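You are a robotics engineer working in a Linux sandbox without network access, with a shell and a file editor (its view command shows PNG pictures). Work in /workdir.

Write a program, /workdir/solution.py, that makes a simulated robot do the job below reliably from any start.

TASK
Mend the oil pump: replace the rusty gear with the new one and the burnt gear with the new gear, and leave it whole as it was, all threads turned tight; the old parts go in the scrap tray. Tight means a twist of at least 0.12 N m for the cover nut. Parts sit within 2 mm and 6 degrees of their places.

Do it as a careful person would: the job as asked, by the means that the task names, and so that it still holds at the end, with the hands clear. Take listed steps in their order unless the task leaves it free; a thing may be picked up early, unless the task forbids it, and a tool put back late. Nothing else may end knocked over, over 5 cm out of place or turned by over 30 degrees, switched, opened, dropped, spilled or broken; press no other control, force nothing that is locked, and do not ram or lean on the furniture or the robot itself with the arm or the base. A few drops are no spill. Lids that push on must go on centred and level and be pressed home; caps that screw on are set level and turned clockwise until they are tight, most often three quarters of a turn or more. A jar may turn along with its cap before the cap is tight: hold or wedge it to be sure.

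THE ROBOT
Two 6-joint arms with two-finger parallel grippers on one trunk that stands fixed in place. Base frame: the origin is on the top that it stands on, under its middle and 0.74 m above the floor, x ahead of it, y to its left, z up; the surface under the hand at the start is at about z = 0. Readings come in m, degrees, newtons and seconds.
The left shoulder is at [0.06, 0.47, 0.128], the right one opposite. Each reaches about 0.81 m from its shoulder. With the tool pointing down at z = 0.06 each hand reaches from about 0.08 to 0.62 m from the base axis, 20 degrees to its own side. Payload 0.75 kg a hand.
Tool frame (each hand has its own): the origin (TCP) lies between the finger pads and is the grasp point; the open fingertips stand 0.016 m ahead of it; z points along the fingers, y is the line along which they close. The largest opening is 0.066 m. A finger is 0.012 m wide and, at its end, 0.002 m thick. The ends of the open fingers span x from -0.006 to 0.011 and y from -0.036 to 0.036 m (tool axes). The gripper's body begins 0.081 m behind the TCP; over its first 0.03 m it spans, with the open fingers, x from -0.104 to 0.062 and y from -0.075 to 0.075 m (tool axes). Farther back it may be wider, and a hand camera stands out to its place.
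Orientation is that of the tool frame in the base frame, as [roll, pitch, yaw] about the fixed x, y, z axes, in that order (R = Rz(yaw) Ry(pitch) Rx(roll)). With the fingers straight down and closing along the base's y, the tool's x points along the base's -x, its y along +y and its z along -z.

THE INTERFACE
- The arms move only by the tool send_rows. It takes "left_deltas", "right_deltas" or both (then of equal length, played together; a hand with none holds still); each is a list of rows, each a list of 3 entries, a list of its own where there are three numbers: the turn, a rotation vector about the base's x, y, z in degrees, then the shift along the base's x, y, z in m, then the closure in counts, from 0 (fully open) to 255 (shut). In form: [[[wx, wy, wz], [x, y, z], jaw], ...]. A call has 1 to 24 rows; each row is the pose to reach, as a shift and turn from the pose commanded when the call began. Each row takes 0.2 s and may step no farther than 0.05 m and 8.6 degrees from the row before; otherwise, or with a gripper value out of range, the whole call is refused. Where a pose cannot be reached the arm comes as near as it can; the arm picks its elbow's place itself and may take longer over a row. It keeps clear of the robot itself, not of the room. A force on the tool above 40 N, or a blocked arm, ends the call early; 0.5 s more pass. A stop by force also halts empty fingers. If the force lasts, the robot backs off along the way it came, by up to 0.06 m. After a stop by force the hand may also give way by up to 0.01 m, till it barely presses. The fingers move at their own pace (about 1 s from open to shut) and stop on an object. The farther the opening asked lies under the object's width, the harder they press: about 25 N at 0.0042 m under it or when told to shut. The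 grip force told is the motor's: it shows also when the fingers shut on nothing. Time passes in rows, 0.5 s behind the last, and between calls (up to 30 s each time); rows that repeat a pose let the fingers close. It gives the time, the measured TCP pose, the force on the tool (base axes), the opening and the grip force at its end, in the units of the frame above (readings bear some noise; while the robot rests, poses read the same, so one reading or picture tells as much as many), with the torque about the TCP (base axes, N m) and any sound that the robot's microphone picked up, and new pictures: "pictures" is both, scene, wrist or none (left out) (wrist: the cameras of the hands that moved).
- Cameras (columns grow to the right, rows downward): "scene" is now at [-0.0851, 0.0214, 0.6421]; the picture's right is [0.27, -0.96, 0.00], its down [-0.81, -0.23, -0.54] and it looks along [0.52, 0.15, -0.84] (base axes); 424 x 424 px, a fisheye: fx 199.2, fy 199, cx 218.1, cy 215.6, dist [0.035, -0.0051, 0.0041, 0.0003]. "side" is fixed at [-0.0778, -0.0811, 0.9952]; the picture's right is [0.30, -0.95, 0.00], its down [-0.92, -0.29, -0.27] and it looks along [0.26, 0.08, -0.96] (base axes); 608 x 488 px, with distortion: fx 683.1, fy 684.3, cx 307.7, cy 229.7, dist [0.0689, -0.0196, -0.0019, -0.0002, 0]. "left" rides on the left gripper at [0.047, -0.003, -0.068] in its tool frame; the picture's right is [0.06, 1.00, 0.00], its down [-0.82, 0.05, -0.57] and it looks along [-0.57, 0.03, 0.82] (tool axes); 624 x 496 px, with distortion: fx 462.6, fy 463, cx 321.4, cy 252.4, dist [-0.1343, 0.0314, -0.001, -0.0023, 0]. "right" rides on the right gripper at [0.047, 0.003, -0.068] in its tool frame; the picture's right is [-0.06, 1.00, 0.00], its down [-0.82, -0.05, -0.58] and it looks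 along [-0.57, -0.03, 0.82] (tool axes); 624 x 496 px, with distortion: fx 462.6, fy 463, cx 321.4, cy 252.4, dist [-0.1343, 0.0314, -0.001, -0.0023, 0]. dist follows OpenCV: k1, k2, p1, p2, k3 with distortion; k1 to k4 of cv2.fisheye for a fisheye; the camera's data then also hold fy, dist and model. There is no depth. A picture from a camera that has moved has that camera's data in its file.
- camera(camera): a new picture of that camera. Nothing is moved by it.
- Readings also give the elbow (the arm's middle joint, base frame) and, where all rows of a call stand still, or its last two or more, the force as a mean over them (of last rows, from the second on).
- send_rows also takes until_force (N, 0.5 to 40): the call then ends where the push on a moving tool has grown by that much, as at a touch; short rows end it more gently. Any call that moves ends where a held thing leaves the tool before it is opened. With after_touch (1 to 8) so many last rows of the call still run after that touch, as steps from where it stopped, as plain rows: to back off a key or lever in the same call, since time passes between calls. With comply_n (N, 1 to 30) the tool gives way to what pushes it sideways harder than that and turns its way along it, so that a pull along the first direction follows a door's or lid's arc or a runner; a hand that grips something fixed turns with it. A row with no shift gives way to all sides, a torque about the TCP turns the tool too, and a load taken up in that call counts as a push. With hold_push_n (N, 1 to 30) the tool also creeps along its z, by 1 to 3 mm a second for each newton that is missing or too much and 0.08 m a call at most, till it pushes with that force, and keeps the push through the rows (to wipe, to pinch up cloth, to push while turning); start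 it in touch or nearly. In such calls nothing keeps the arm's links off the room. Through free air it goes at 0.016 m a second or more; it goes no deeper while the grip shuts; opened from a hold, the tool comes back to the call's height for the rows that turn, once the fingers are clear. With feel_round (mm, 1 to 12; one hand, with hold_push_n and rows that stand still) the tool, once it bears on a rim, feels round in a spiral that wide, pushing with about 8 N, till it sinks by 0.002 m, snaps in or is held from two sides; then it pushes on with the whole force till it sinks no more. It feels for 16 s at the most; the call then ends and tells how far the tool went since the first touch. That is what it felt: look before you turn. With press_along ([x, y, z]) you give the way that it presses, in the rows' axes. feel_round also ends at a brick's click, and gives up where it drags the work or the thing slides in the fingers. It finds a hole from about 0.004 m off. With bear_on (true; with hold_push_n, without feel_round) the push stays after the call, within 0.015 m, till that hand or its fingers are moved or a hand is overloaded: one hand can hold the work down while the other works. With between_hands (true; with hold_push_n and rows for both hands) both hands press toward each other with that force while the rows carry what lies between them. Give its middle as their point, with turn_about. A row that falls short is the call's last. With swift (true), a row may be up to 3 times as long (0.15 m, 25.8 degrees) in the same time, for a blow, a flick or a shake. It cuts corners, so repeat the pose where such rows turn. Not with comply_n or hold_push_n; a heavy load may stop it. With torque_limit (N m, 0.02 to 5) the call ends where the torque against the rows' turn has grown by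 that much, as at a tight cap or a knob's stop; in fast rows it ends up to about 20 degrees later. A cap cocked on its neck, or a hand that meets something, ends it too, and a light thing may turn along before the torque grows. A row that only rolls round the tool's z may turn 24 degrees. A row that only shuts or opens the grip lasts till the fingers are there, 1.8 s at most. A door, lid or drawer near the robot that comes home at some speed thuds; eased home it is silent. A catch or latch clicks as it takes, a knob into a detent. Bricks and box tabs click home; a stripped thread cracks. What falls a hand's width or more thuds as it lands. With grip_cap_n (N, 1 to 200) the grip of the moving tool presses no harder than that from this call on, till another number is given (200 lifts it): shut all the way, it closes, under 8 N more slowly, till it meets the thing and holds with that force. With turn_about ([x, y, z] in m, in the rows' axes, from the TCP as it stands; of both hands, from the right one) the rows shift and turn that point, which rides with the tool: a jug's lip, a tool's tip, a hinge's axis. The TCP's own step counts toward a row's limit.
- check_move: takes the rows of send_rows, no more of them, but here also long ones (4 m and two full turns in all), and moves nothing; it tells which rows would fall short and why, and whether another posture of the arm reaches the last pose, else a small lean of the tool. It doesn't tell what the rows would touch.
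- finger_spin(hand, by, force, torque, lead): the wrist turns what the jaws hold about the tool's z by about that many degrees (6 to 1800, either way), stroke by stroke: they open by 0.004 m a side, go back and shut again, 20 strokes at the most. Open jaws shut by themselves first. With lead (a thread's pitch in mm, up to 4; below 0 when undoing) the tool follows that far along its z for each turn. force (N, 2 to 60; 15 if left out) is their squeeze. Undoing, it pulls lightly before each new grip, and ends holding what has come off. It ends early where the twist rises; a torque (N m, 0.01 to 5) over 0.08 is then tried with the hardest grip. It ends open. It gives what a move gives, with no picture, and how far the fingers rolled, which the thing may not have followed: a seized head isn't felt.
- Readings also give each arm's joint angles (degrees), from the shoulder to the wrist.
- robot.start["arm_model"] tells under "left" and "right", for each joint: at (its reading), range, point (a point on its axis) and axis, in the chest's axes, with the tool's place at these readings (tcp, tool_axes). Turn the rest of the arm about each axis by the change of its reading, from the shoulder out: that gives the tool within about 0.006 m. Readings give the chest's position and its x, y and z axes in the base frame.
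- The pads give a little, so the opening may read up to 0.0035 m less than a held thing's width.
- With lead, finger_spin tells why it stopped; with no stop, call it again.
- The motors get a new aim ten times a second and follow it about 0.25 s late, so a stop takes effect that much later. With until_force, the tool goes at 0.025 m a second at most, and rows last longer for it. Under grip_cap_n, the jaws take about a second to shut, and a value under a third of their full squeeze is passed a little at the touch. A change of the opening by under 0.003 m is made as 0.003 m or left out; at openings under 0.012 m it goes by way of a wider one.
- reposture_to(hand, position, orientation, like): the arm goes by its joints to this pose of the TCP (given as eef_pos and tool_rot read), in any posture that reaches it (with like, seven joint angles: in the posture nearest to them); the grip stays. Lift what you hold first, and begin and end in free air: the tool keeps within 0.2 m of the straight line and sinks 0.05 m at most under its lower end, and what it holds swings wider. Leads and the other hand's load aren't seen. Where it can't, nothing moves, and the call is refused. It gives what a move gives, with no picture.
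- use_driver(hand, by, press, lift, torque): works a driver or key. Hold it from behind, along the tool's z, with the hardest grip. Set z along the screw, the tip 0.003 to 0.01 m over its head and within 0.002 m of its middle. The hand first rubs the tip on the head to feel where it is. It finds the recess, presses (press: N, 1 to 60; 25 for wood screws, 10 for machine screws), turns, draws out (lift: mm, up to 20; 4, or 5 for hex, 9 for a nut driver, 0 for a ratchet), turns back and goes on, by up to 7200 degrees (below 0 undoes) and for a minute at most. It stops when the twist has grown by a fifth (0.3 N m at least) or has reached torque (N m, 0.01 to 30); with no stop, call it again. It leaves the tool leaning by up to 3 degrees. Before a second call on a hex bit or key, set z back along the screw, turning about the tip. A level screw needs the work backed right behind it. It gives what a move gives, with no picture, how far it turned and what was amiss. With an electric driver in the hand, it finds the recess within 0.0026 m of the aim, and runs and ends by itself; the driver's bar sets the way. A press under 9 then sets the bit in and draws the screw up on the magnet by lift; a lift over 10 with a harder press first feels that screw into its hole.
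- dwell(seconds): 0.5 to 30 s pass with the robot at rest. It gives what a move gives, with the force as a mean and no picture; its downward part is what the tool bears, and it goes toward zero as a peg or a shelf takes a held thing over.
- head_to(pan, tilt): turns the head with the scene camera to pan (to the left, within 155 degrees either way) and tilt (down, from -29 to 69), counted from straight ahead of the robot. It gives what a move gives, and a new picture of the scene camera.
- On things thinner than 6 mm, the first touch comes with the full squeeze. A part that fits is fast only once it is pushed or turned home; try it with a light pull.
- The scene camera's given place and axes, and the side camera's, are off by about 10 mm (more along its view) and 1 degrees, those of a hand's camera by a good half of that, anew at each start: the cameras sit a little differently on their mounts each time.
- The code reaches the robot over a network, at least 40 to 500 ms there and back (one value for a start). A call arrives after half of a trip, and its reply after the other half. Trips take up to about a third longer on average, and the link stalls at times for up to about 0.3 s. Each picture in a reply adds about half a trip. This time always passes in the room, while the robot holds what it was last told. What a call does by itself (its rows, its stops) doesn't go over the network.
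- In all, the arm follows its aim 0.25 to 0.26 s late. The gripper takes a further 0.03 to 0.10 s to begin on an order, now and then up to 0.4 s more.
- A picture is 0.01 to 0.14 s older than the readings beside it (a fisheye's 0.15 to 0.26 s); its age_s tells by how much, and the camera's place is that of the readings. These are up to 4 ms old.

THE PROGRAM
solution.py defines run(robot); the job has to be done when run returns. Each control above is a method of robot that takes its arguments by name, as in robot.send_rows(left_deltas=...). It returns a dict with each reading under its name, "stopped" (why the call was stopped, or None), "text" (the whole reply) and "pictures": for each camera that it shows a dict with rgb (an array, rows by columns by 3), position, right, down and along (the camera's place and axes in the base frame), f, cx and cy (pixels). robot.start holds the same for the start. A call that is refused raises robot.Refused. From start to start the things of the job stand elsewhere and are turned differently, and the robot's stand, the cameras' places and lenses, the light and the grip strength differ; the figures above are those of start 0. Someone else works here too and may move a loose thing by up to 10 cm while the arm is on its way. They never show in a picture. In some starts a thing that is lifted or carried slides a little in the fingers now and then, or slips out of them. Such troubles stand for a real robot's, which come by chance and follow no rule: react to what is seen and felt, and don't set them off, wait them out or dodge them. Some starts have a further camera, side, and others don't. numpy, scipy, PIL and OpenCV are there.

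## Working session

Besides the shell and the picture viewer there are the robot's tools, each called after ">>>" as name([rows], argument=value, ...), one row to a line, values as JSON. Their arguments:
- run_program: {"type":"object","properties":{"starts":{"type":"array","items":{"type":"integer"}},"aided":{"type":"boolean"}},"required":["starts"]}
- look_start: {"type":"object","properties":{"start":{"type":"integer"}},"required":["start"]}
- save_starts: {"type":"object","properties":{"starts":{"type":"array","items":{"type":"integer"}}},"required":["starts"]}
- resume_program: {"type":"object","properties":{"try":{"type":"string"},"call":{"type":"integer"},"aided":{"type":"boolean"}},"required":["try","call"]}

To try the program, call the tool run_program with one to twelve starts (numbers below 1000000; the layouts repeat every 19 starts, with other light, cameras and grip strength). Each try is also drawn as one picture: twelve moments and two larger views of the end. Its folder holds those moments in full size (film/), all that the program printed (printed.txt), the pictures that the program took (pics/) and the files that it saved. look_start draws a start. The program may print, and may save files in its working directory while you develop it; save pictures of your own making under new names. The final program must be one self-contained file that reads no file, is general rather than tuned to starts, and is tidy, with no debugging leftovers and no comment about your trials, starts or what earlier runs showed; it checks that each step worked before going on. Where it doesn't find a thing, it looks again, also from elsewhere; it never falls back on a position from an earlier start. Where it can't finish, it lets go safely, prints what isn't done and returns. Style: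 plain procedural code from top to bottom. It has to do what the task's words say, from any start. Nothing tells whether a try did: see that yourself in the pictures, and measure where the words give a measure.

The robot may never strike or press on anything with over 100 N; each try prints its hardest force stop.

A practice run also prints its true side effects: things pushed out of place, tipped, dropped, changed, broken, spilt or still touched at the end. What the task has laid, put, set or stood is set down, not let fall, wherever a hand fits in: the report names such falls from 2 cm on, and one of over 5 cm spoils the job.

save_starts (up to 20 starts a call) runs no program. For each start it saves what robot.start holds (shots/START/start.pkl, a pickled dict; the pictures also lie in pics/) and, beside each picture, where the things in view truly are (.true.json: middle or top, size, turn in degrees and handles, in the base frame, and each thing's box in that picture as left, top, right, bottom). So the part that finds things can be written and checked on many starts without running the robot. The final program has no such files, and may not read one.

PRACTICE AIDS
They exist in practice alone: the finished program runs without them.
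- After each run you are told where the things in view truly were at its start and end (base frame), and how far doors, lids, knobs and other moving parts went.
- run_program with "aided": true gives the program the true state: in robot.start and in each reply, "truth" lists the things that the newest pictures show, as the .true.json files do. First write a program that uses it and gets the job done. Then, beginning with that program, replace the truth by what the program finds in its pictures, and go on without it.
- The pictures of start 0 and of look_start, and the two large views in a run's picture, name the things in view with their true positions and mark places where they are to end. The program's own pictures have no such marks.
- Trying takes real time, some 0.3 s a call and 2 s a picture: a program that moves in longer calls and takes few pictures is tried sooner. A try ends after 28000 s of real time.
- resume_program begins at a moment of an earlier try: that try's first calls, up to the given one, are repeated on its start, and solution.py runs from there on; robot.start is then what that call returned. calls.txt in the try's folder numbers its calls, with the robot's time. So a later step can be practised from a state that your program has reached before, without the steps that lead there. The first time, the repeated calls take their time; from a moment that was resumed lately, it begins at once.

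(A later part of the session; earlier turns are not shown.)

```bash
cd /workdir && cat src/50_calib.py src/52_map.py src/55_survey.py
```

```text
# ---------------------------------------------------------------- calibration against the pump and the fingers

def brass_spots(view):
    """Middles and areas of the brass patches in a picture."""
    red, green, blue = cv2.split(cv2.GaussianBlur(view["smooth"], (0, 0), 0.7) + 5)
    mask = ((blue < 0.6 * red) & (green > 0.52 * red) & (blue < 0.78 * green) & (red > 45)).astype(np.uint8)
    mask = cv2.morphologyEx(mask, cv2.MORPH_CLOSE, np.ones((5, 5)))
    spots = []
    for contour in cv2.findContours(mask, cv2.RETR_EXTERNAL, cv2.CHAIN_APPROX_NONE)[0]:
        moments = cv2.moments(cv2.convexHull(contour))
        if moments["m00"] > 60:
            spots.append([moments["m10"] / moments["m00"], moments["m01"] / moments["m00"], moments["m00"]])
    return np.reshape(spots, (-1, 3))


def spot_pump(view):
    """The pump's pose from the triangle of its nuts, confirmed by its edges; None if it is not in the picture."""
    spots = brass_spots(view)
    places = on_level(view, spots[:, :2], 0.064) if len(spots) else []
    nuts = np.c_[STUDS, np.full(3, 0.064)]
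    best = None
    for trio in itertools.permutations(range(len(spots)), 3):
        a, b, c = places[list(trio)]
        sides = np.linalg.norm([a - b, a - c, b - c], axis=1) / [0.094, 0.086, 0.086]
        if np.abs(sides - 1).max() > 0.25 or np.cross(b - a, c - a)[2] < 0:
            continue
        yaw = np.arctan2(*(a - b)[1::-1]) - np.pi / 2
        guess = flat_pose(*((a + b + c) / 3 + 0.006 * heading(yaw))[:2], 0, yaw)
        change = least_squares(lambda d: np.r_[(project(view, apply(nudged(guess, d), nuts)) - spots[list(trio), :2]).ravel(),
                                               d[2] / 0.02, d[3:5] / 0.08], np.zeros(6)).x
        found = fit([view], closed_pump_shape, nudged(guess, change), [0.02] * 3 + [0.1] * 3, (16, 12, 8, 5, 3, 3))
        if found["share"] > 0.7 and found["count"] > 100 and (best is None or found["count"] > best["count"]):
            best = found
    return best


def measure_fingers(arm, views):
    """Notes the tool's pose before the camera, from the fingers' edges in the mean of pictures with one opening."""
    bare = make_view(dict(views[0], rgb=np.mean([view["rgb"] for view in views], 0)), np.eye(4))
    shape, guess = finger_shape(views[0]["gap"]), inverse(arm["mount"])
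    best, contrast = None, 0.0
    for depth in np.arange(-15, 16, 3) * MM:
        start = shifted(guess, depth * Z)
        start = shifted(start, slide(bare, shape, start, 70))
        found = fit([bare], shape, guess, [0.01] * 3 + [0.012] * 3, (10, 6, 3, 3), start)
        steps = edge_profiles(bare, shape, found["pose"], 1)[3]
        if found["share"] > 0.85 and steps.max(1).mean() > contrast:
            best, contrast = found, steps.max(1).mean()
    if best is not None:
        arm["finger_sights"].append(best)
    return best is not None


def root(information, floor):
    """Weights for a measured pose, whose errors are at least those of the floor."""
    spread = np.linalg.inv(information + 1e-3 * np.eye(6)) + np.diag(np.square(floor))
    return np.linalg.cholesky(np.linalg.inv(spread)).T


def note_pump(arm, view, found):
    arm["pump_sights"].append((view["q"], inverse(view["pose"]) @ found["pose"],
                               root(found["information"], [0.15 * MM] * 3 + [0.08 * DEG] * 3)))


def calibrate(arm, pump):
    """Fits the joints' offsets, the camera's mount and the pump's pose to all that was seen; gives the pump's pose."""
    fingers = [(found["pose"], root(found["information"], [0.15 * MM] * 3 + [0.2 * DEG] * 3))
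               for found in arm["finger_sights"]]
    spread = np.r_[np.full(5, 2.5 * DEG), 3 * MM, np.full(3, 6 * MM), np.full(3, 0.6 * DEG), 1, 1, 10]

    def adopt(values):
        arm["offsets"], arm["rise"] = np.r_[0, values[:5]], values[5]
        arm["mount"] = nudged(arm["told_mount"], values[6:12])
        return flat_pose(pump[0, 3] + values[12], pump[1, 3] + values[13], 0, yaw_of(pump) + values[14])

    def misses(values):
        trial, parts = adopt(values), [values / spread]
        for q, seen, weights in arm["pump_sights"]:
            parts.append(weights @ difference(inverse(tool_at(arm, q) @ arm["mount"] @ seen) @ trial, np.eye(4)))
        for seen, weights in fingers:
            parts.append(weights @ difference(inverse(arm["mount"] @ seen), np.eye(4)))
        return np.concatenate(parts)

    start = np.r_[arm["offsets"][1:], arm["rise"], difference(arm["mount"], arm["told_mount"]), 0, 0, 0]
    result = least_squares(misses, start, x_scale=np.minimum(spread, 0.02), loss="soft_l1", f_scale=2.5)
    arm["misfit"] = np.sqrt(np.mean(result.fun[15:] ** 2))
    return adopt(result.x)


def calibrate_at_pump(arm, pump):
    """Looks at the pump from many sides, which tells the arm's errors and the pump's true pose."""
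    views = []
    for yaw, back, height, lean in ((-60, 10, 150, 0), (-30, 30, 140, 0), (0, 0, 140, -14), (0, 50, 130, 8), (30, 30, 160, 0),
                                    (55, 0, 140, 18), (70, 30, 140, 0), (100, 10, 140, 12), (130, 0, 140, 0), (180, 10, 140, 0)):
        goal = hand_pose(pump[:3, 3] - back * MM * heading(yaw * DEG) + height * MM * Z, yaw * DEG, lean * DEG)
        if room_at(arm, goal) < ROOMY or not try_travel(arm, goal):
            continue
        views.append(look(arm))
        start = shifted(pump, slide(views[-1], closed_pump_shape, pump, 30))
        found = fit(views[-1:], closed_pump_shape, pump, [0.01] * 3 + [0.05] * 3, (10, 6, 4, 3), start)
        if found["share"] > 0.65 and found["count"] > 70:
            note_pump(arm, views[-1], found)
            pump = calibrate(arm, pump)
    trace("calibrated", np.degrees(arm["offsets"]), arm["rise"], arm["mount"][:3, 3] * 1e3, pump[:2, 3], yaw_of(pump) / DEG, arm["misfit"])
    if len(arm["pump_sights"]) < 4:
        raise Stuck("the pump could not be measured")
    return pump, views


# ---------------------------------------------------------------- a map of the bench

CELL = 3 * MM
CELLS = np.mgrid[-0.06:0.72:CELL, -0.63:0.42:CELL, 0:1][..., 0].transpose(1, 2, 0)
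TALL = ("leaflet", "pump", "pole foot", "pole collar", "pole", "base", "left base")
TINTS = dict(mat=((-0.13, 0.13), (-0.1, 0.1)), steel=((0.14, 0.6), (-0.22, 0.04)), burnt=((0.14, 0.7), (0.04, 0.4)),
             rust=((0.62, 1.1), (-0.5, -0.21)), brass=((0.22, 0.85), (-2, -0.41)), wood=((0.35, 0.61), (-0.41, -0.25)),
             red=((0.8, 3), (-0.3, 0.2)))       # for each stuff, the spans of its red and its blue tint
TRAY_HALVES, TRAY_RIM, TRAY_FLOOR = np.array([85, 60]) * MM, 28 * MM, 4 * MM


def mat_colour(views):
    """The mat's red, green and blue, as shares of its green."""
    red, green, blue = np.vstack([view["smooth"][::4, ::4].reshape(-1, 3) for view in views]).T
    teal = (red < 0.88 * green) & (blue > 0.88 * green) & (blue < 1.35 * green) & (green > 50)
    if teal.sum() < 1000:
        raise Stuck("the bench is not to be seen")
    return np.array([np.median(red[teal] / green[teal]), 1.0, np.median(blue[teal] / green[teal])])


def tints(view):
    """For each pixel, by how much it is redder and bluer than the mat."""
    logs = np.log(cv2.GaussianBlur(view["smooth"], (0, 0), 0.8) / view["mat"] + 5)
    return logs[..., ::2] - logs[..., 1:2]


def stuffs(tint):
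    """What each pixel or cell is made of, to judge by its tint."""
    red, blue = tint[..., 0], tint[..., 1]
    return {name: (red > reds[0]) & (red < reds[1]) & (blue > blues[0]) & (blue < blues[1]) for name, (reds, blues) in TINTS.items()}


def screen(arm, view, names):
    """A mask of the fingers, their load and the named solids."""
    rows, columns = view["hidden"].shape
    ways = rays(view, np.mgrid[2:columns:4, 2:rows:4].reshape(2, -1).T - 0.5)
    hit = np.zeros(len(ways), bool)
    for planes in (arm["room"][name]["planes"] for name in names if name in arm["room"]):
        slopes = ways @ planes[:, :3].T + 1e-12
        meets = (3 * MM - planes @ view["pose"][:, 3]) / slopes
        hit |= np.where(slopes < 0, meets, 0).max(1) < np.where(slopes > 0, meets, np.inf).min(1)
    mask = cv2.resize(hit.reshape(-1, len(range(2, rows, 4))).T.astype(np.uint8), (columns, rows)) | view["hidden"]
    for ball in arm["load"]:
        cover_up(view, mask, apply(view["tool"], ball[:3] + ball[3] * np.r_[np.eye(3), -np.eye(3)]))
    return mask


def bench_map(arm, views, height):
    """What each cell at this height is made of, by the median of the views that show it."""
    cells, layers = CELLS + height * Z, []
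    for view in views:
        pixels, eye = project(view, cells), view["pose"][:3, 3]
        far = np.linalg.norm(cells - eye, axis=-1)
        seen = (pixels > 1).all(-1) & (pixels < np.array(view["hidden"].shape[::-1]) - 2).all(-1)
        seen &= ((cells - eye) @ view["pose"][:3, 2] > 0.6 * far) & (eye[2] > 0.45 * far)
        seen &= sample(screen(arm, view, TALL), pixels) == 0
        layers.append(np.where(seen[..., None], sample(tints(view), pixels), np.inf))
    layers = np.sort(layers, 0)
    count = np.isfinite(layers).sum(0)
    middle = np.take_along_axis(layers, (np.maximum(count - 1, 0) // 2)[None], 0)[0]
    made_of = stuffs(np.where(count > 0, middle, np.nan))
    mat = np.argwhere(depth_in(made_of["mat"]) > 12 * MM)
    on_mat = footprint(CELLS[tuple(mat.T)], 6 * MM) if len(mat) > 2 else count[..., 0] < 0
    return dict(made_of, seen=count[..., 0] > 0, on_mat=on_mat)


def footprint(points, margin=0.0):
    """The cells under a convex thing."""
    mask = np.zeros(CELLS.shape[:2], np.uint8)
    hull = cv2.convexHull(((points[:, :2] - CELLS[0, 0, :2]) / CELL)[:, ::-1].round().astype(np.int32))
    cv2.fillConvexPoly(mask, hull, 1)
    return depth_in(mask == 0) <= margin


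def depth_in(mask):
    """For each cell, how far it lies inside the mask."""
    return cv2.distanceTransform(mask.astype(np.uint8), cv2.DIST_L2, 5) * CELL


def largest_patch(mask):
    """The pose, long side along x, and the half sides of the rectangle round a mask's largest patch."""
    mask = cv2.morphologyEx(mask.astype(np.uint8), cv2.MORPH_OPEN, np.ones((3, 3)))
    _, labels, stats, _ = cv2.connectedComponentsWithStats(cv2.dilate(mask, np.ones((5, 5))))
    if len(stats) < 2:
        return None, np.zeros(2)
    points = CELLS[(labels == 1 + stats[1:, 4].argmax()) & (mask > 0)][:, :2]
    centre, sides, angle = cv2.minAreaRect((points / MM).astype(np.float32))
    yaw = (angle + 90 * (sides[1] > sides[0])) * DEG
    return flat_pose(centre[0] * MM, centre[1] * MM, 0, yaw), (np.sort(sides)[::-1] * MM + CELL) / 2


def block(frame, halves, height):
    return apply(frame, np.vstack([box((0, 0), *halves, z) for z in (0, height)]))


def peaks(depth, least, apart):
    """The places of a map's peaks, highest first."""
    depth, places = depth.copy(), []
    while depth.max() > least:
        top = CELLS.reshape(-1, 3)[depth.argmax()]
        near = np.linalg.norm(CELLS - top, axis=-1) < apart
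        places.append(CELLS[near & (depth > 0.8 * depth.max())].mean(0))
        depth[near] = 0
    return places


def lumps(arm, made_of, kind, ignore=()):
    """Places within reach, and off the known things, where a lump like a part of this kind lies."""
    stuff = made_of[kind["stuff"]].copy()
    for name, thing in arm["room"].items():
        if name not in ignore:
            stuff &= ~footprint(thing["points"], 3 * MM)
    span = np.hypot(*np.mgrid[-40:41, -40:41]) * CELL / kind["size"]
    surround = ((span > 1.1) & (span < 1.5)).astype(np.float32)
    alone = cv2.filter2D(stuff.astype(np.float32), -1, surround / surround.sum()) < 0.2
    in_reach = np.linalg.norm(CELLS - SHOULDER, axis=-1) < 0.66
    return peaks(depth_in(stuff) * (alone & in_reach & made_of["on_mat"]), 0.275 * kind["size"], 1.1 * kind["size"])


def brass_places(arm, views):
    """Places off the known things where lines of sight to brass patches meet, the best confirmed first."""
    lines = [(view["pose"][:3, 3], unit(rays(view, spot[:2])[0])) for view in views for spot in brass_spots(view)]
    eyes, ways = np.reshape([(eye, way) for eye, way in lines if way[2] < -0.3], (-1, 2, 3)).transpose(1, 0, 2)
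    points = np.vstack([eyes + ways * (height - eyes[:, 2:]) / ways[:, 2:] for height in np.arange(6, 76, 2) * MM])
    apart = np.linalg.norm(np.cross(points[:, None] - eyes, ways), axis=2)
    votes = np.exp(-(apart / (4 * MM)) ** 2).sum(1) + 0.7 * (points[:, 2] < 7 * MM)
    for name, thing in arm["room"].items():
        if name == "leaflet" or name.startswith("nut"):
            votes[outside(thing, points) < 5 * MM] = 0
    places = []
    while votes.max(initial=0) > 1.5:
        places.append(points[votes.argmax()])
        votes[(apart[:, apart[votes.argmax()] < 6 * MM] < 6 * MM).any(1)] = 0
    return [place for place in places if np.linalg.norm(place - SHOULDER) < 0.66]


# ---------------------------------------------------------------- finding the things on the bench

LOOKOUTS = ((-5, 0.18, -15), (-5, 0.34, -15), (20, 0.34, -15), (25, 0.18, -15), (45, 0.32, -15), (60, 0.18, -15),
            (95, 0.18, -15), (88, 0.33, -15), (66, 0.34, -15), (75, 0.48, 5))        # bearing, reach, lean


def tuck(arm):
    """Draws a hand straight back from whatever stands ahead, then to its own side."""
    side, (_, y, z) = np.sign(arm["points"][0, 1]), tool_at(arm)[:3, 3]
    glide(arm, hand_pose((0.24, y + 0.03 * side, np.clip(z, 0.235, 0.28)), 0))
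    glide(arm, hand_pose((0.26, 0.47 * side, 0.24), 0))


def spot_leaflet(view):
    """The leaflet's pose from its white outline; None if it is not in the picture."""
    rim = along(LEAFLET_FACE, 35 * MM)[0]
    outward = unit(rim - LEAFLET_FACE.mean(0))
    places = np.mgrid[0.2:0.7:0.01, -0.35:0.35:0.01, 0:1].reshape(3, -1).T
    best = (0.0, None)
    for yaw in np.arange(-32, 33, 4) * DEG:
        inner, outer = (sample(view["layers"]["white"], project(view, places[:, None] + (rim + step * outward) @ turn(yaw * Z).T))
                        for step in (-8 * MM, 14 * MM))
        scores = np.clip((inner - outer) / (inner + outer + 10), -0.2, 0.2).mean(1)
        best = max(best, (scores.max(), flat_pose(*places[scores.argmax()], yaw)), key=lambda entry: entry[0])
    if best[0] < 0.1:
        return None
    found = fit([view], leaflet_shape, best[1], [0.02, 0.02, 0.01, 0.02, 0.02, 0.1], (6, 4, 3))
    trace("leaflet", best[0], found["share"])
    return flat_pose(*found["pose"][:2, 3], 0, yaw_of(found["pose"]))


def find_leaflet(robot):
    for pan, tilt in ((-5, 50), (15, 60), (-25, 60)):
        picture = robot.head_to(pan=pan, tilt=tilt)["pictures"]["scene"]
        leaflet = spot_leaflet(make_view(picture, camera_pose(picture)))
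        if leaflet is not None:
            return leaflet
    return None


def survey(arm, height):
    """Pictures of the whole bench within reach."""
    views = []
    for bearing, reach, lean in LOOKOUTS:
        goals = (polar_pose(bearing, reach - back, height, 0, lean) for back in (0, 0.04, 0.08))
        if any(room_at(arm, goal) > 15 * MM and try_travel(arm, goal) for goal in goals):
            open_wide(arm)
            views.append(look(arm))
    return views


def note_pump_bulk(arm, pump, top):
    body = np.vstack([OUTLINE, OUTLINE + top * Z, PORTS])
    arm["room"]["pump"] = solid(apply(pump, body), 1 * MM)
    arm["room"]["plate"] = solid(apply(pump, np.vstack([box((0, 0), 70 * MM, 85 * MM, z) for z in (0, 15 * MM)])), 2 * MM)
    for index, stud in enumerate(STUDS):
        arm["room"][f"stud {index + 1}"] = solid(apply(pump, post(stud, 4 * MM, COVER_FOOT, STUD_TOP)), 1 * MM)


def find_pump(arm):
    """Looks over the bench until it sees the pump; gives the pump's pose and the pictures."""
    views = []
    for height in (0.22, 0.18):
        views += survey(arm, height)
        if not arm["finger_sights"] and measure_fingers(arm, views):
            arm["mount"] = inverse(arm["finger_sights"][-1]["pose"])
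        sights = [(view, spot_pump(place_view(arm, view))) for view in views]
        sights = [(view, found) for view, found in sights if found is not None]
        trace("sights", len(views), [(round(s[1]["share"], 2), s[1]["count"]) for s in sights])
        if sights and arm["finger_sights"]:
            for view, found in sights:
                note_pump(arm, place_view(arm, view), found)
            return calibrate(arm, sights[0][1]["pose"]), views
    raise Stuck("the pump is not to be found")


def note_leaflet(arm, leaflet, views):
    """Corrects the leaflet's pose by the hand camera's pictures, so that the arm may go nearer to it."""
    views = [dict(view, hidden=screen(arm, view, ("pump", "pole"))) for view in views]
    found = fit(views, leaflet_shape, leaflet, [0.02, 0.02, 1e-4, 1e-4, 1e-4, 0.05], (60, 40, 25, 15, 8, 5, 3))
    trace("leaflet fit", found["share"], found["count"], difference(found["pose"], leaflet) * S6)
    if found["count"] > 40:
        arm["room"]["leaflet"] = solid(apply(found["pose"], LEAFLET), 10 * MM)


def note_bench(job, views):
    """Notes where the mat is free, and the rack and the loose gears as things to keep clear of."""
    arm = job["arm"]
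    for name in ("rack", *job["lumps"]):
        arm["room"].pop(name, None)
    made_of = bench_map(arm, views, GEAR["middle"])
    job["free"] = cv2.morphologyEx(made_of["mat"].astype(np.uint8), cv2.MORPH_CLOSE, np.ones((3, 3))) > 0
    rack, halves = largest_patch(made_of["wood"] & made_of["on_mat"])
    if 15 * MM < halves[1] < 50 * MM and halves[0] < 100 * MM:
        arm["room"]["rack"] = solid(block(rack, halves, 20 * MM), 2 * MM)
    job["lumps"] = {f"lump {index}": place for index, place in enumerate(lumps(arm, made_of, GEAR))}
    for name, place in job["lumps"].items():
        arm["room"][name] = solid(post(place, 26 * MM, 0, GEAR_TOP), 4 * MM)
    trace("bench: rack", None if rack is None else rack[:2, 3] * 1e3, halves * 1e3, "lumps", np.array(list(job["lumps"].values())) * 1e3)


def open_wide(arm):
    """Opens empty fingers fully, which clears the camera's view, if there is room for that."""
    if not len(arm["load"]) and arm["asked"] < FULL_GAP and clearances(arm, arm["q"], FULL_GAP, NO_LOAD).min() > 0:
        set_gap(arm, FULL_GAP)


def note_tray(job, views):
    """Finds the tray in these pictures, or else in further ones; gives the pictures."""
    arm = job["arm"]
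    likely = np.degrees(np.arctan2(*(job["tray"][:3, 3] - SHOULDER)[1::-1])) if "tray" in job else 78
    further = [(likely + swing, reach, lean) for swing in (0, 10, -10, -20, 20) for reach, lean in ((0.5, 8), (0.54, 22))]
    while True:
        red = bench_map(arm, views, 0.6 * TRAY_RIM)["red"] if views else np.zeros(CELLS.shape[:2], bool)
        tray, halves = largest_patch(red)
        trace("tray", None if tray is None else tray[:2, 3] * 1e3, halves * 1e3, len(views))
        if (np.abs(halves - TRAY_HALVES - 8 * MM) < 14 * MM).all():
            job["tray"], arm["room"]["tray"] = tray, solid(block(tray, TRAY_HALVES, TRAY_RIM), 3 * MM)
            return views
        if not further:
            raise Stuck("the scrap tray is not to be found")
        bearing, reach, lean = further.pop(0)
        if try_travel(arm, polar_pose(bearing, reach, 0.2, 0, lean)):
            open_wide(arm)
            views = [*views, look(arm)]


def in_tray(job, gear):
    """Whether fresh pictures show an old gear in the scrap tray."""
    views = note_tray(job, [])
    inside = footprint(block(job["tray"], TRAY_HALVES, 0))
    areas = [(bench_map(job["arm"], [view], 25 * MM)[gear["kind"]["stuff"]] & inside).sum() * CELL ** 2 for view in views]
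    trace("in tray", gear["name"], np.array(areas) * 1e6)
    return max(areas) > 350 * MM ** 2


def tray_in_place(job):
    """Whether a picture from just above the tray shows its red where it is noted, and not beside that."""
    made_of = bench_map(job["arm"], [look(job["arm"])], 0.6 * TRAY_RIM)
    inside = footprint(block(job["tray"], TRAY_HALVES - 12 * MM, 0)) & made_of["seen"]
    beside = ~footprint(block(job["tray"], TRAY_HALVES + 28 * MM, 0))
    trace("tray check", inside.sum(), (made_of["red"] & inside).sum(), (made_of["red"] & beside).sum(), made_of["red"].sum())
    return (made_of["mat"] & inside).sum() <= 0.15 * inside.sum() and (made_of["red"] & beside).sum() <= 0.1 * made_of["red"].sum() + 20
```

```bash
cd /workdir && cat src/57_parts.py src/60_handle.py
```

```text
# ---------------------------------------------------------------- the kinds of parts, and how a loose part lies
# pieces: convex pieces of the body; middle: height of its middle; size: radius of a ball round it;
# rests: the tilts at which it can lie; rights: the tilt from which it falls upright; stuff: what it looks made of;
# period: the turn after which it looks the same; hold, pad: the height on its axis and the point of the tool that meet in a grip;
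# yaws, leans: of the hand in that grip; slant, offset: how askew and off centre it may be held for fitting;
# ends: the heights on its axis where it is gripped when it lies; width, widest: the opening that is read in a good grip
# and in any grip; opening: the opening before a grip; face: the height of its face under the fingertips; balls: its bulk

UPRIGHT = 18 * DEG
GEAR = dict(shape=gear_shape, middle=22 * MM, size=32 * MM, rests=(39, 90, 128), rights=4, stuff="steel", period=TOOTH, glow=1.0,
            pieces=[*np.concatenate([gear_outline(z).reshape(10, 8, 3) for z in (GEAR_UNDER, GEAR_FACE)], 1),
                    post((0, 0), 13.5 * MM, GEAR_UNDER, GEAR_FACE), post((0, 0), SHAFT, 0.4 * MM, GEAR_TOP - 0.4 * MM)],
            hold=45 * MM, pad=np.array([2.5, 0, 8]) * MM, yaws=range(0, 360, 15), leans=(0, -12, 12, -24, 24, -36, 36),
            slant=15 * DEG, offset=8 * MM, ends=(44 * MM, 3.5 * MM), width=10.9 * MM, widest=13.1 * MM, opening=28 * MM,
            face=GEAR_FACE, balls=np.array([[0, 0, 22, 23.5]]) * MM)
RUSTY_GEAR, BURNT_GEAR = dict(GEAR, stuff="rust"), dict(GEAR, stuff="burnt")
NUT = dict(shape=nut_shape, middle=6 * MM, size=12 * MM, rests=(94, 180), rights=24, stuff="brass", period=60 * DEG, glow=0.15,
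           pieces=[post((0, 0), NUT_FLANGE, 0, 2 * MM), np.vstack([ring((0, 0), NUT_CORNER, z, 6) for z in (0, NUT_HEIGHT)])],
           hold=9.5 * MM, pad=np.array([0, 0, 12]) * MM, yaws=range(0, 360, 60), leans=(0, -24, 24),
           slant=6 * DEG, offset=2.2 * MM, ends=(8 * MM, 3 * MM), width=13.2 * MM, widest=18.5 * MM, opening=25 * MM,
           balls=np.array([[0, 0, 6, 10]]) * MM)
COVER = dict(shape=cover_shape, middle=8 * MM, size=66 * MM, rests=(160, 180), rights=4, stuff="steel", period=360 * DEG, glow=0.5,
             pieces=[np.vstack([OUTLINE, OUTLINE + (COVER_TOP - COVER_FOOT) * Z]),
                     np.vstack([box((0, 0), 11 * MM, 29 * MM, z) for z in (0, BOSS_TOP - COVER_FOOT)])],
             hold=15 * MM, pad=np.array([0, 0, 12]) * MM, yaws=(90, -90), leans=(0, -12, 12, -24, 24),
             slant=15 * DEG, offset=12 * MM, ends=(), width=21.5 * MM, widest=23.7 * MM, opening=40 * MM,
             face=COVER_TOP - COVER_FOOT, balls=np.c_[along(0.87 * OUTLINE, 15 * MM)[0] + 4 * MM * Z, np.full(20, 10 * MM)])


def resting(kind, x, y, level, azimuth, tilt, spin):
    """The pose of a part that lies on a level with its middle over x, y and its axis tilted toward azimuth."""
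    axes = turn(azimuth * Z) @ turn(tilt * Y) @ turn(spin * Z)
    lowest = (np.vstack(kind["pieces"]) @ axes[2]).min()
    return pose((x - kind["middle"] * axes[0, 2], y - kind["middle"] * axes[1, 2], level - lowest), axes)


def evidence(arm, view, kind, place):
    """A small picture round a place: 1 where it shows the part's stuff, -1 where it shows the mat, else about 0."""
    tint = tints(view)
    score = np.clip((tint[..., 0] - 0.13) / 0.08, -1, 1)
    score[(score > 0) & ~stuffs(tint)[kind["stuff"]]] = -0.3
    score *= screen(arm, view, () if kind is NUT else (*TALL, "plate", "base plate")) == 0
    centre = project(view, place)
    scale = 1.5 * kind["size"] * view["f"] / np.linalg.norm(place - view["pose"][:3, 3]) / 64
    pixels = centre + (np.mgrid[0:128, 0:128].transpose(2, 1, 0) - 64) * scale
    inside = ((pixels >= 0) & (pixels < score.shape[::-1])).all(-1)
    return dict(view=view, centre=centre, scale=scale, pixels=pixels, score=sample(score.astype(np.float32), pixels) * inside)


def match(clues, kind, frame):
    """How much of the part's stuff, less the mat, lies within its outline at this pose, and that outline's area."""
    total, area, ends = 0.0, 0, np.cumsum([len(piece) for piece in kind["pieces"]])[:-1]
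    for clue in clues:
        pixels = (project(clue["view"], apply(frame, np.vstack(kind["pieces"]))) - clue["centre"]) / clue["scale"] + 64
        mask = np.zeros((128, 128), np.uint8)
        for piece in np.split((16 * pixels).astype(np.int32), ends):
            cv2.fillConvexPoly(mask, cv2.convexHull(piece), 1, shift=4)
        total, area = total + cv2.mean(clue["score"], mask)[0] * mask.sum(), area + int(mask.sum())
    return total, area


def climb(score, values, steps, rounds):
    """Pattern search for the values with the highest score."""
    best = score(values)
    for _ in range(rounds):
        for _ in range(4):
            before = best
            for step in (*np.diag(steps), *-np.diag(steps)):
                trial = score(values + step) if step.any() else best
                if trial > best:
                    best, values = trial, values + step
            if best == before:
                break
        steps = steps / 2
    return best, values


def centred(arm, views, kind, place):
    """The middle of the part's stuff near a place; None if there is too little of it."""
    for _ in range(3):
        points = []
        for clue in (evidence(arm, view, kind, place) for view in views):
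            near = (clue["score"] > 0.5) & (np.hypot(*(np.mgrid[0:128, 0:128] - 64)) < 56)
            if near.sum() > 350:
                points.append(on_level(clue["view"], [clue["pixels"][near].mean(0)], place[2])[0])
        if not points:
            return None
        place = np.mean(points, 0)
    return place


def standing_pose(views, kind, place):
    """The pose of a part that stands near a place, on the bench or on something, from its edges; None if it does not."""
    level = place[2] - kind["middle"]
    for rise, tilt in ((0.5 * MM, 0.002), (6 * MM, 0.12))[int(level > 1 * MM):]:
        fits = []
        for spin in np.linspace(0, kind["period"], max(3, round(kind["period"] / (15 * DEG))), endpoint=False):
            guess = flat_pose(place[0], place[1], level, spin)
            start = shifted(guess, slide(views[0], kind["shape"], guess, 30))
            start = flat_pose(*on_level(views[0], project(views[0], [apply(start, kind["middle"] * Z)]), place[2])[0, :2], level, spin)
            fits.append(fit(views, kind["shape"], start, [0.004, 0.004, rise, tilt, tilt, 0.3], glow=kind["glow"]))
        best = max(fits, key=lambda found: found["share"])
        trace("standing", best["share"], best["count"], best["pose"][2, 3] * 1e3, tilt_of(best["pose"]) / DEG)
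        if best["share"] > 0.7 and best["count"] > 40 and tilt_of(best["pose"]) < UPRIGHT:
            return best["pose"]
    return None


def lying_pose(arm, views, kind, place):
    """The pose of a part that has fallen over near a place, from its outlines; None if nothing there has its shape."""
    clues = [evidence(arm, view, kind, place) for view in views]
    step, level = kind["size"] / 12, place[2] - kind["middle"]
    rise = 2 * MM * (level > 1 * MM)

    def score(values):
        return match(clues, kind, resting(kind, *values))[0]

    tries = []
    for tilt in np.array(kind["rests"]) * DEG:
        starts = sorted((np.r_[place[:2], level, azimuth * DEG, tilt, spin * kind["period"]]
                         for azimuth in range(0, 360, 20) for spin in (0, 0.5)), key=score)
        first = starts[-1]
        other = next(values for values in starts[::-1] if abs(wrap(values[3] - first[3])) > 70 * DEG)
        tries += [climb(score, values, np.array([step, step, rise, 10 * DEG, 0, kind["period"] / 4]), 2) for values in (first, other)]
    tries.sort(key=lambda entry: -entry[0])
    values = climb(score, tries[0][1], np.array([step / 2, step / 2, rise / 2, 4 * DEG, 3 * DEG, kind["period"] / 8]), 3)[1]
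    total, area = match(clues, kind, resting(kind, *values))
    trace("lying", values[3:] / DEG, values[2] * 1e3, total / area, [(int(t[0]), int(t[1][4] / DEG)) for t in tries[:3]])
    return resting(kind, *values) if total > 0.55 * area else None


# ---------------------------------------------------------------- finding, gripping and setting down parts

def make_part(arm, name, kind, seat=None):
    """A part; with a seat, one that is fitted to the pump there."""
    part = dict(name=name, kind=kind, pose=None, held=None, fitted=seat is not None)
    if seat is not None:
        note_part(arm, part, seat)
    return part


def note_part(arm, part, frame):
    part["pose"] = frame
    arm["room"][part["name"]] = solid(apply(frame, np.vstack(part["kind"]["pieces"])), 1 * MM)


def middle_of(part):
    return apply(part["pose"], part["kind"]["middle"] * Z)


def upright(part):
    return tilt_of(part["pose"]) < 10 * DEG


def look_round(arm, place, size, yaws, count=2):
    """Close pictures of a thing, with the hand turned from the arm's bearing by the first of these yaws that it can take."""
    views, bearing = [], np.arctan2(*(place - SHOULDER)[1::-1])
    set_gap(arm, FULL_GAP if clearances(arm, arm["q"], FULL_GAP, NO_LOAD).min() > 0 else arm["gap"])
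    for height, yaw in itertools.product((0.055 + size, 0.1 + size), bearing + np.radians(yaws)):
        for lean in (0, -15 * DEG, 15 * DEG):
            goal = hand_pose(place + height * Z - (0.45 * size + height * np.tan(lean)) * heading(yaw), yaw, lean)
            if len(views) < count and room_at(arm, goal) > 5 * MM and try_travel(arm, goal):
                views.append(look(arm))
                break
    return views


def inspect(arm, kind, place):
    """The pose of a part of this kind that stands or lies near a place; None if there is none."""
    place = np.r_[place[:2], kind["middle"]]
    for _ in range(2):
        views = look_round(arm, place, kind["size"], (0, -70, 70, -35, 35, 130, -130))
        aimed, place = place, centred(arm, views, kind, place) if views else None
        if place is None:
            return None
        if np.linalg.norm(place - aimed) < 15 * MM:
            break
    frame = standing_pose(views, kind, place)
    if frame is None:
        frame = lying_pose(arm, views, kind, place)
    if frame is not None and tilt_of(frame) > 10 * DEG:
        across = np.degrees(np.arctan2(frame[1, 2], frame[0, 2]) - np.arctan2(*(place - SHOULDER)[1::-1]))
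        views += look_round(arm, place, kind["size"], [across + angle for angle in (90, -90, 55, -125, 125, -55)])
        frame = lying_pose(arm, views, kind, place)
    return frame


def likely_places(job, part):
    """Where to look for a part: where it was last, and then wherever fresh pictures of the bench show its like."""
    arm = job["arm"]
    yield from list(job["lumps"].values()) if part["pose"] is None else [middle_of(part)]
    for height in (0.22, 0.18):
        arm["room"].pop(part["name"], None)
        views = survey(arm, height)
        note_bench(job, views)
        made_of = bench_map(arm, views, part["kind"]["middle"])
        places = lumps(arm, made_of, part["kind"], job["lumps"])
        trace("search", part["name"], np.array(places) * 1e3)
        yield from places if part["pose"] is None else sorted(places, key=lambda place: np.linalg.norm(place - middle_of(part)))


def locate(job, part):
    arm = job["arm"]
    for place in likely_places(job, part):
        frame = inspect(arm, part["kind"], place)
        if frame is not None:
            note_part(arm, part, frame)
            for name in [name for name, lump in job["lumps"].items() if np.linalg.norm(lump - middle_of(part)) < part["kind"]["size"] + 10 * MM]:
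                del job["lumps"][name], arm["room"][name]
            audit(job, part, "located")
            return
    raise Stuck(f"the {part['name']} is not to be found")


def grip_pose(frame, height, pad, yaw, lean):
    """The tool's pose with a point of its pads on a part's axis at this height."""
    tool = hand_pose(apply(frame, height * Z), yaw, lean)
    return shifted(tool, -tool[:3, :3] @ pad)


def upright_grips(part):
    kind, frame = part["kind"], part["pose"]
    return [(grip_pose(frame, kind["hold"], kind["pad"], yaw_of(frame) + yaw * DEG, lean * DEG), (lean / 14) ** 2)
            for yaw in kind["yaws"] for lean in kind["leans"]]


def lying_grips(part):
    """Grips on either end of a lying gear's shaft; they cost the more, the less they let the hand right it."""
    frame, options = part["pose"], []
    finger = along(finger_corners(GEAR["width"], 1)[[3, 0, 1, 2]], 2 * MM, closed=False)[0]
    for height, way, lean in itertools.product((44 * MM, 3.5 * MM), (1, -1), np.arange(-50, 51, 10) * DEG):
        yaw = np.arctan2(way * frame[1, 2], way * frame[0, 2])
        goal = grip_pose(frame, height, np.array([3.5, 0, 11]) * MM, yaw, lean)
        local = apply(inverse(frame) @ goal, finger)
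        on_teeth = (np.abs(local[:, 2] - GEAR["middle"]) < 11.5 * MM) & (np.hypot(*local[:, :2].T) < GEAR_TIP + 1.5 * MM)
        least = tilt_of(frame) + way * lean - MOST_LEAN
        if not on_teeth.any():
            options.append((goal, 6 * sum(rest * DEG < least - 4 * DEG for rest in (0, *GEAR["rests"])) + 3 * lean ** 2))
    return options


def shut_on(arm, part):
    """Shuts the fingers, and checks by their opening that they have the part."""
    set_gap(arm, 0)
    if abs(arm["gap"] - part["kind"]["width"]) > 2.2 * MM:
        gap = arm["gap"]
        set_gap(arm, part["kind"]["opening"])
        raise Stuck(f"the fingers shut to {gap / MM:.1f} mm instead of on the {part['name']}")


def note_held(job, part, frame):
    arm, balls = job["arm"], part["kind"]["balls"]
    part["held"], part["fitted"], job["holding"] = inverse(tool_at(arm)) @ frame, False, part
    arm["load"] = np.c_[apply(part["held"], balls[:, :3]), balls[:, 3]]
    arm["room"].pop(part["name"], None)


def still_there(arm, part):
    """Whether a picture shows a loose part where it is noted; an upright one is measured anew."""
    kind, view = part["kind"], look(arm)
    if upright(part):
        start = shifted(part["pose"], slide(view, kind["shape"], part["pose"], 16))
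        found = fit([view], kind["shape"], part["pose"], [0.003, 0.003, 0.001, 0.002, 0.002, 0.1], start=start, glow=kind["glow"])
        trace("hover", part["name"], found["share"], found["count"], difference(found["pose"], part["pose"]) * S6)
        if found["share"] > 0.6:
            note_part(arm, part, found["pose"])
        return found["share"] > 0.6
    total, area = match([evidence(arm, view, kind, middle_of(part))], kind, part["pose"])
    trace("hover", part["name"], total / max(area, 1))
    return total > 0.3 * area


def take(job, part, options):
    """Grips a part in the best of these ways, and lifts it."""
    arm, kind = job["arm"], part["kind"]
    goal = best_pose(arm, options, kind["opening"], [part["name"]])
    if goal is None:
        raise Stuck(f"there is no room to grip the {part['name']}")
    grip = inverse(part["pose"]) @ goal
    set_gap(arm, kind["opening"])
    travel(arm, shifted(goal, HOVER * Z))
    if not part["fitted"] and not still_there(arm, part):
        raise Stuck(f"the {part['name']} has moved")
    goal = part["pose"] @ grip
    go(arm, shifted(goal, 18 * MM * Z), 1 * MM)
    go(arm, goal, 0.8 * MM)
    shut_on(arm, part)
    state(arm, "gripped " + part["name"])
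    guided, off_centre = 44 * MM if part["fitted"] else 0, apply(inverse(tool_at(arm)), middle_of(part))[1]
    note_held(job, part, shifted(part["pose"], -off_centre * tool_at(arm)[:3, 1]))
    lift(arm, guided, guided + 30 * MM)
    check_hold(job)


def check_hold(job):
    if job["arm"]["gap"] < job["holding"]["kind"]["width"] - 4 * MM:
        raise Stuck(f"the {job['holding']['name']} slipped out of the fingers")


def measure_hold(job):
    """Measures how the held part sits in the fingers."""
    arm, part = job["arm"], job["holding"]
    view = look(arm)
    check_hold(job)
    guess, shape = view["tool"] @ part["held"], part["kind"]["shape"]
    fits = [fit([view], shape, guess, [0.002, 0.002, 0.001, 0.04, 0.04, 0.1], (10, 6, 4, 3, 3), start, part["kind"]["glow"])
            for start in (guess, shifted(guess, slide(view, shape, guess, 30)))]
    found = max(fits, key=lambda entry: entry["count"])
    trace("hold", part["name"], found["share"], found["count"], difference(inverse(view["tool"]) @ found["pose"], part["held"]) * S6)
    if found["share"] > 0.55:
        note_held(job, part, found["pose"])
    audit(job, part, "held")
    return found["share"] > 0.55


def release(job, seat=None):
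    """Lets go of the held part: where it is, or fitted to the pump in a seat."""
    arm, part = job["arm"], job["holding"]
    job["holding"], arm["load"], part["fitted"] = None, NO_LOAD, seat is not None
    note_part(arm, part, tool_at(arm) @ part["held"] if seat is None else seat)
    set_gap(arm, part["kind"]["opening"])


def resting_tool(part, spot, yaw, lean):
    """The tool's pose at which the held part touches down with its middle over a spot."""
    tool = hand_pose(np.zeros(3), yaw, lean)
    frame = tool @ part["held"]
    lowest = apply(frame, np.vstack(part["kind"]["pieces"]))[:, 2].min()
    return shifted(tool, spot - np.r_[apply(frame, part["kind"]["middle"] * Z)[:2], lowest])


def free_spots(job, radius):
    """Places on the mat with this much room round them, the handiest first."""
    free = job["free"].copy()
    for thing in job["arm"]["room"].values():
        free &= ~footprint(thing["points"])
    depth, reach = depth_in(free), np.linalg.norm(CELLS - SHOULDER, axis=-1)
    cost = np.linalg.norm(CELLS - job["pump"][:3, 3], axis=-1) - 5 * np.minimum(depth - radius, 25 * MM)
    cost += 3 * np.maximum(np.abs(reach - 0.34) - 0.1, 0)
    cost[(depth < radius) | (reach > 0.55)] = np.inf
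    for _ in range(12):
        if np.isfinite(cost.min()):
            spot = CELLS.reshape(-1, 3)[cost.argmin()]
            cost[np.linalg.norm(CELLS - spot, axis=-1) < 35 * MM] = np.inf
            yield spot


def set_down(job, tilts=(0,)):
    """Sets the held part on a free place of the mat, at the first of these tilts that the hand can give it."""
    arm, part = job["arm"], job["holding"]
    slant = np.arctan2(-part["held"][0, 2], -part["held"][2, 2])
    for tilt in np.radians(tilts):
        lean = slant - np.sign(slant) * tilt
        for spot in free_spots(job, part["kind"]["size"] + 4 * MM) if abs(lean) < MOST_LEAN + 8 * DEG else ():
            options = [(resting_tool(part, spot, yaw * DEG, lean), 0.1 * abs(wrap(yaw * DEG - hand_yaw(tool_at(arm)))))
                       for yaw in range(0, 360, 20)]
            goal = best_pose(arm, options, part["kind"]["opening"])
            if goal is None or not try_travel(arm, shifted(goal, 25 * MM * Z)):
                continue
            check_hold(job)
            go(arm, shifted(goal, 8 * MM * Z))
            height = lower(arm, goal)
            trace("set down", part["name"], spot * 1e3, "tilt", tilt / DEG, "lean", lean / DEG, "height", height * 1e3)
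            if height < 6 * MM:
                release(job)
                glide(arm, shifted(tool_at(arm), HOVER * Z))
                return
            lift(arm, 0, 30 * MM)
    raise Stuck(f"there is no free place for the {part['name']}")


def pick_up(job, part):
    """Takes a loose part from the bench, and first stands it up if it has fallen over."""
    for _ in range(6):
        locate(job, part)
        if upright(part):
            return take(job, part, upright_grips(part))
        take(job, part, lying_grips(part))
        set_down(job, (0, *part["kind"]["rests"]))
    raise Stuck(f"the {part['name']} cannot be stood up")
```

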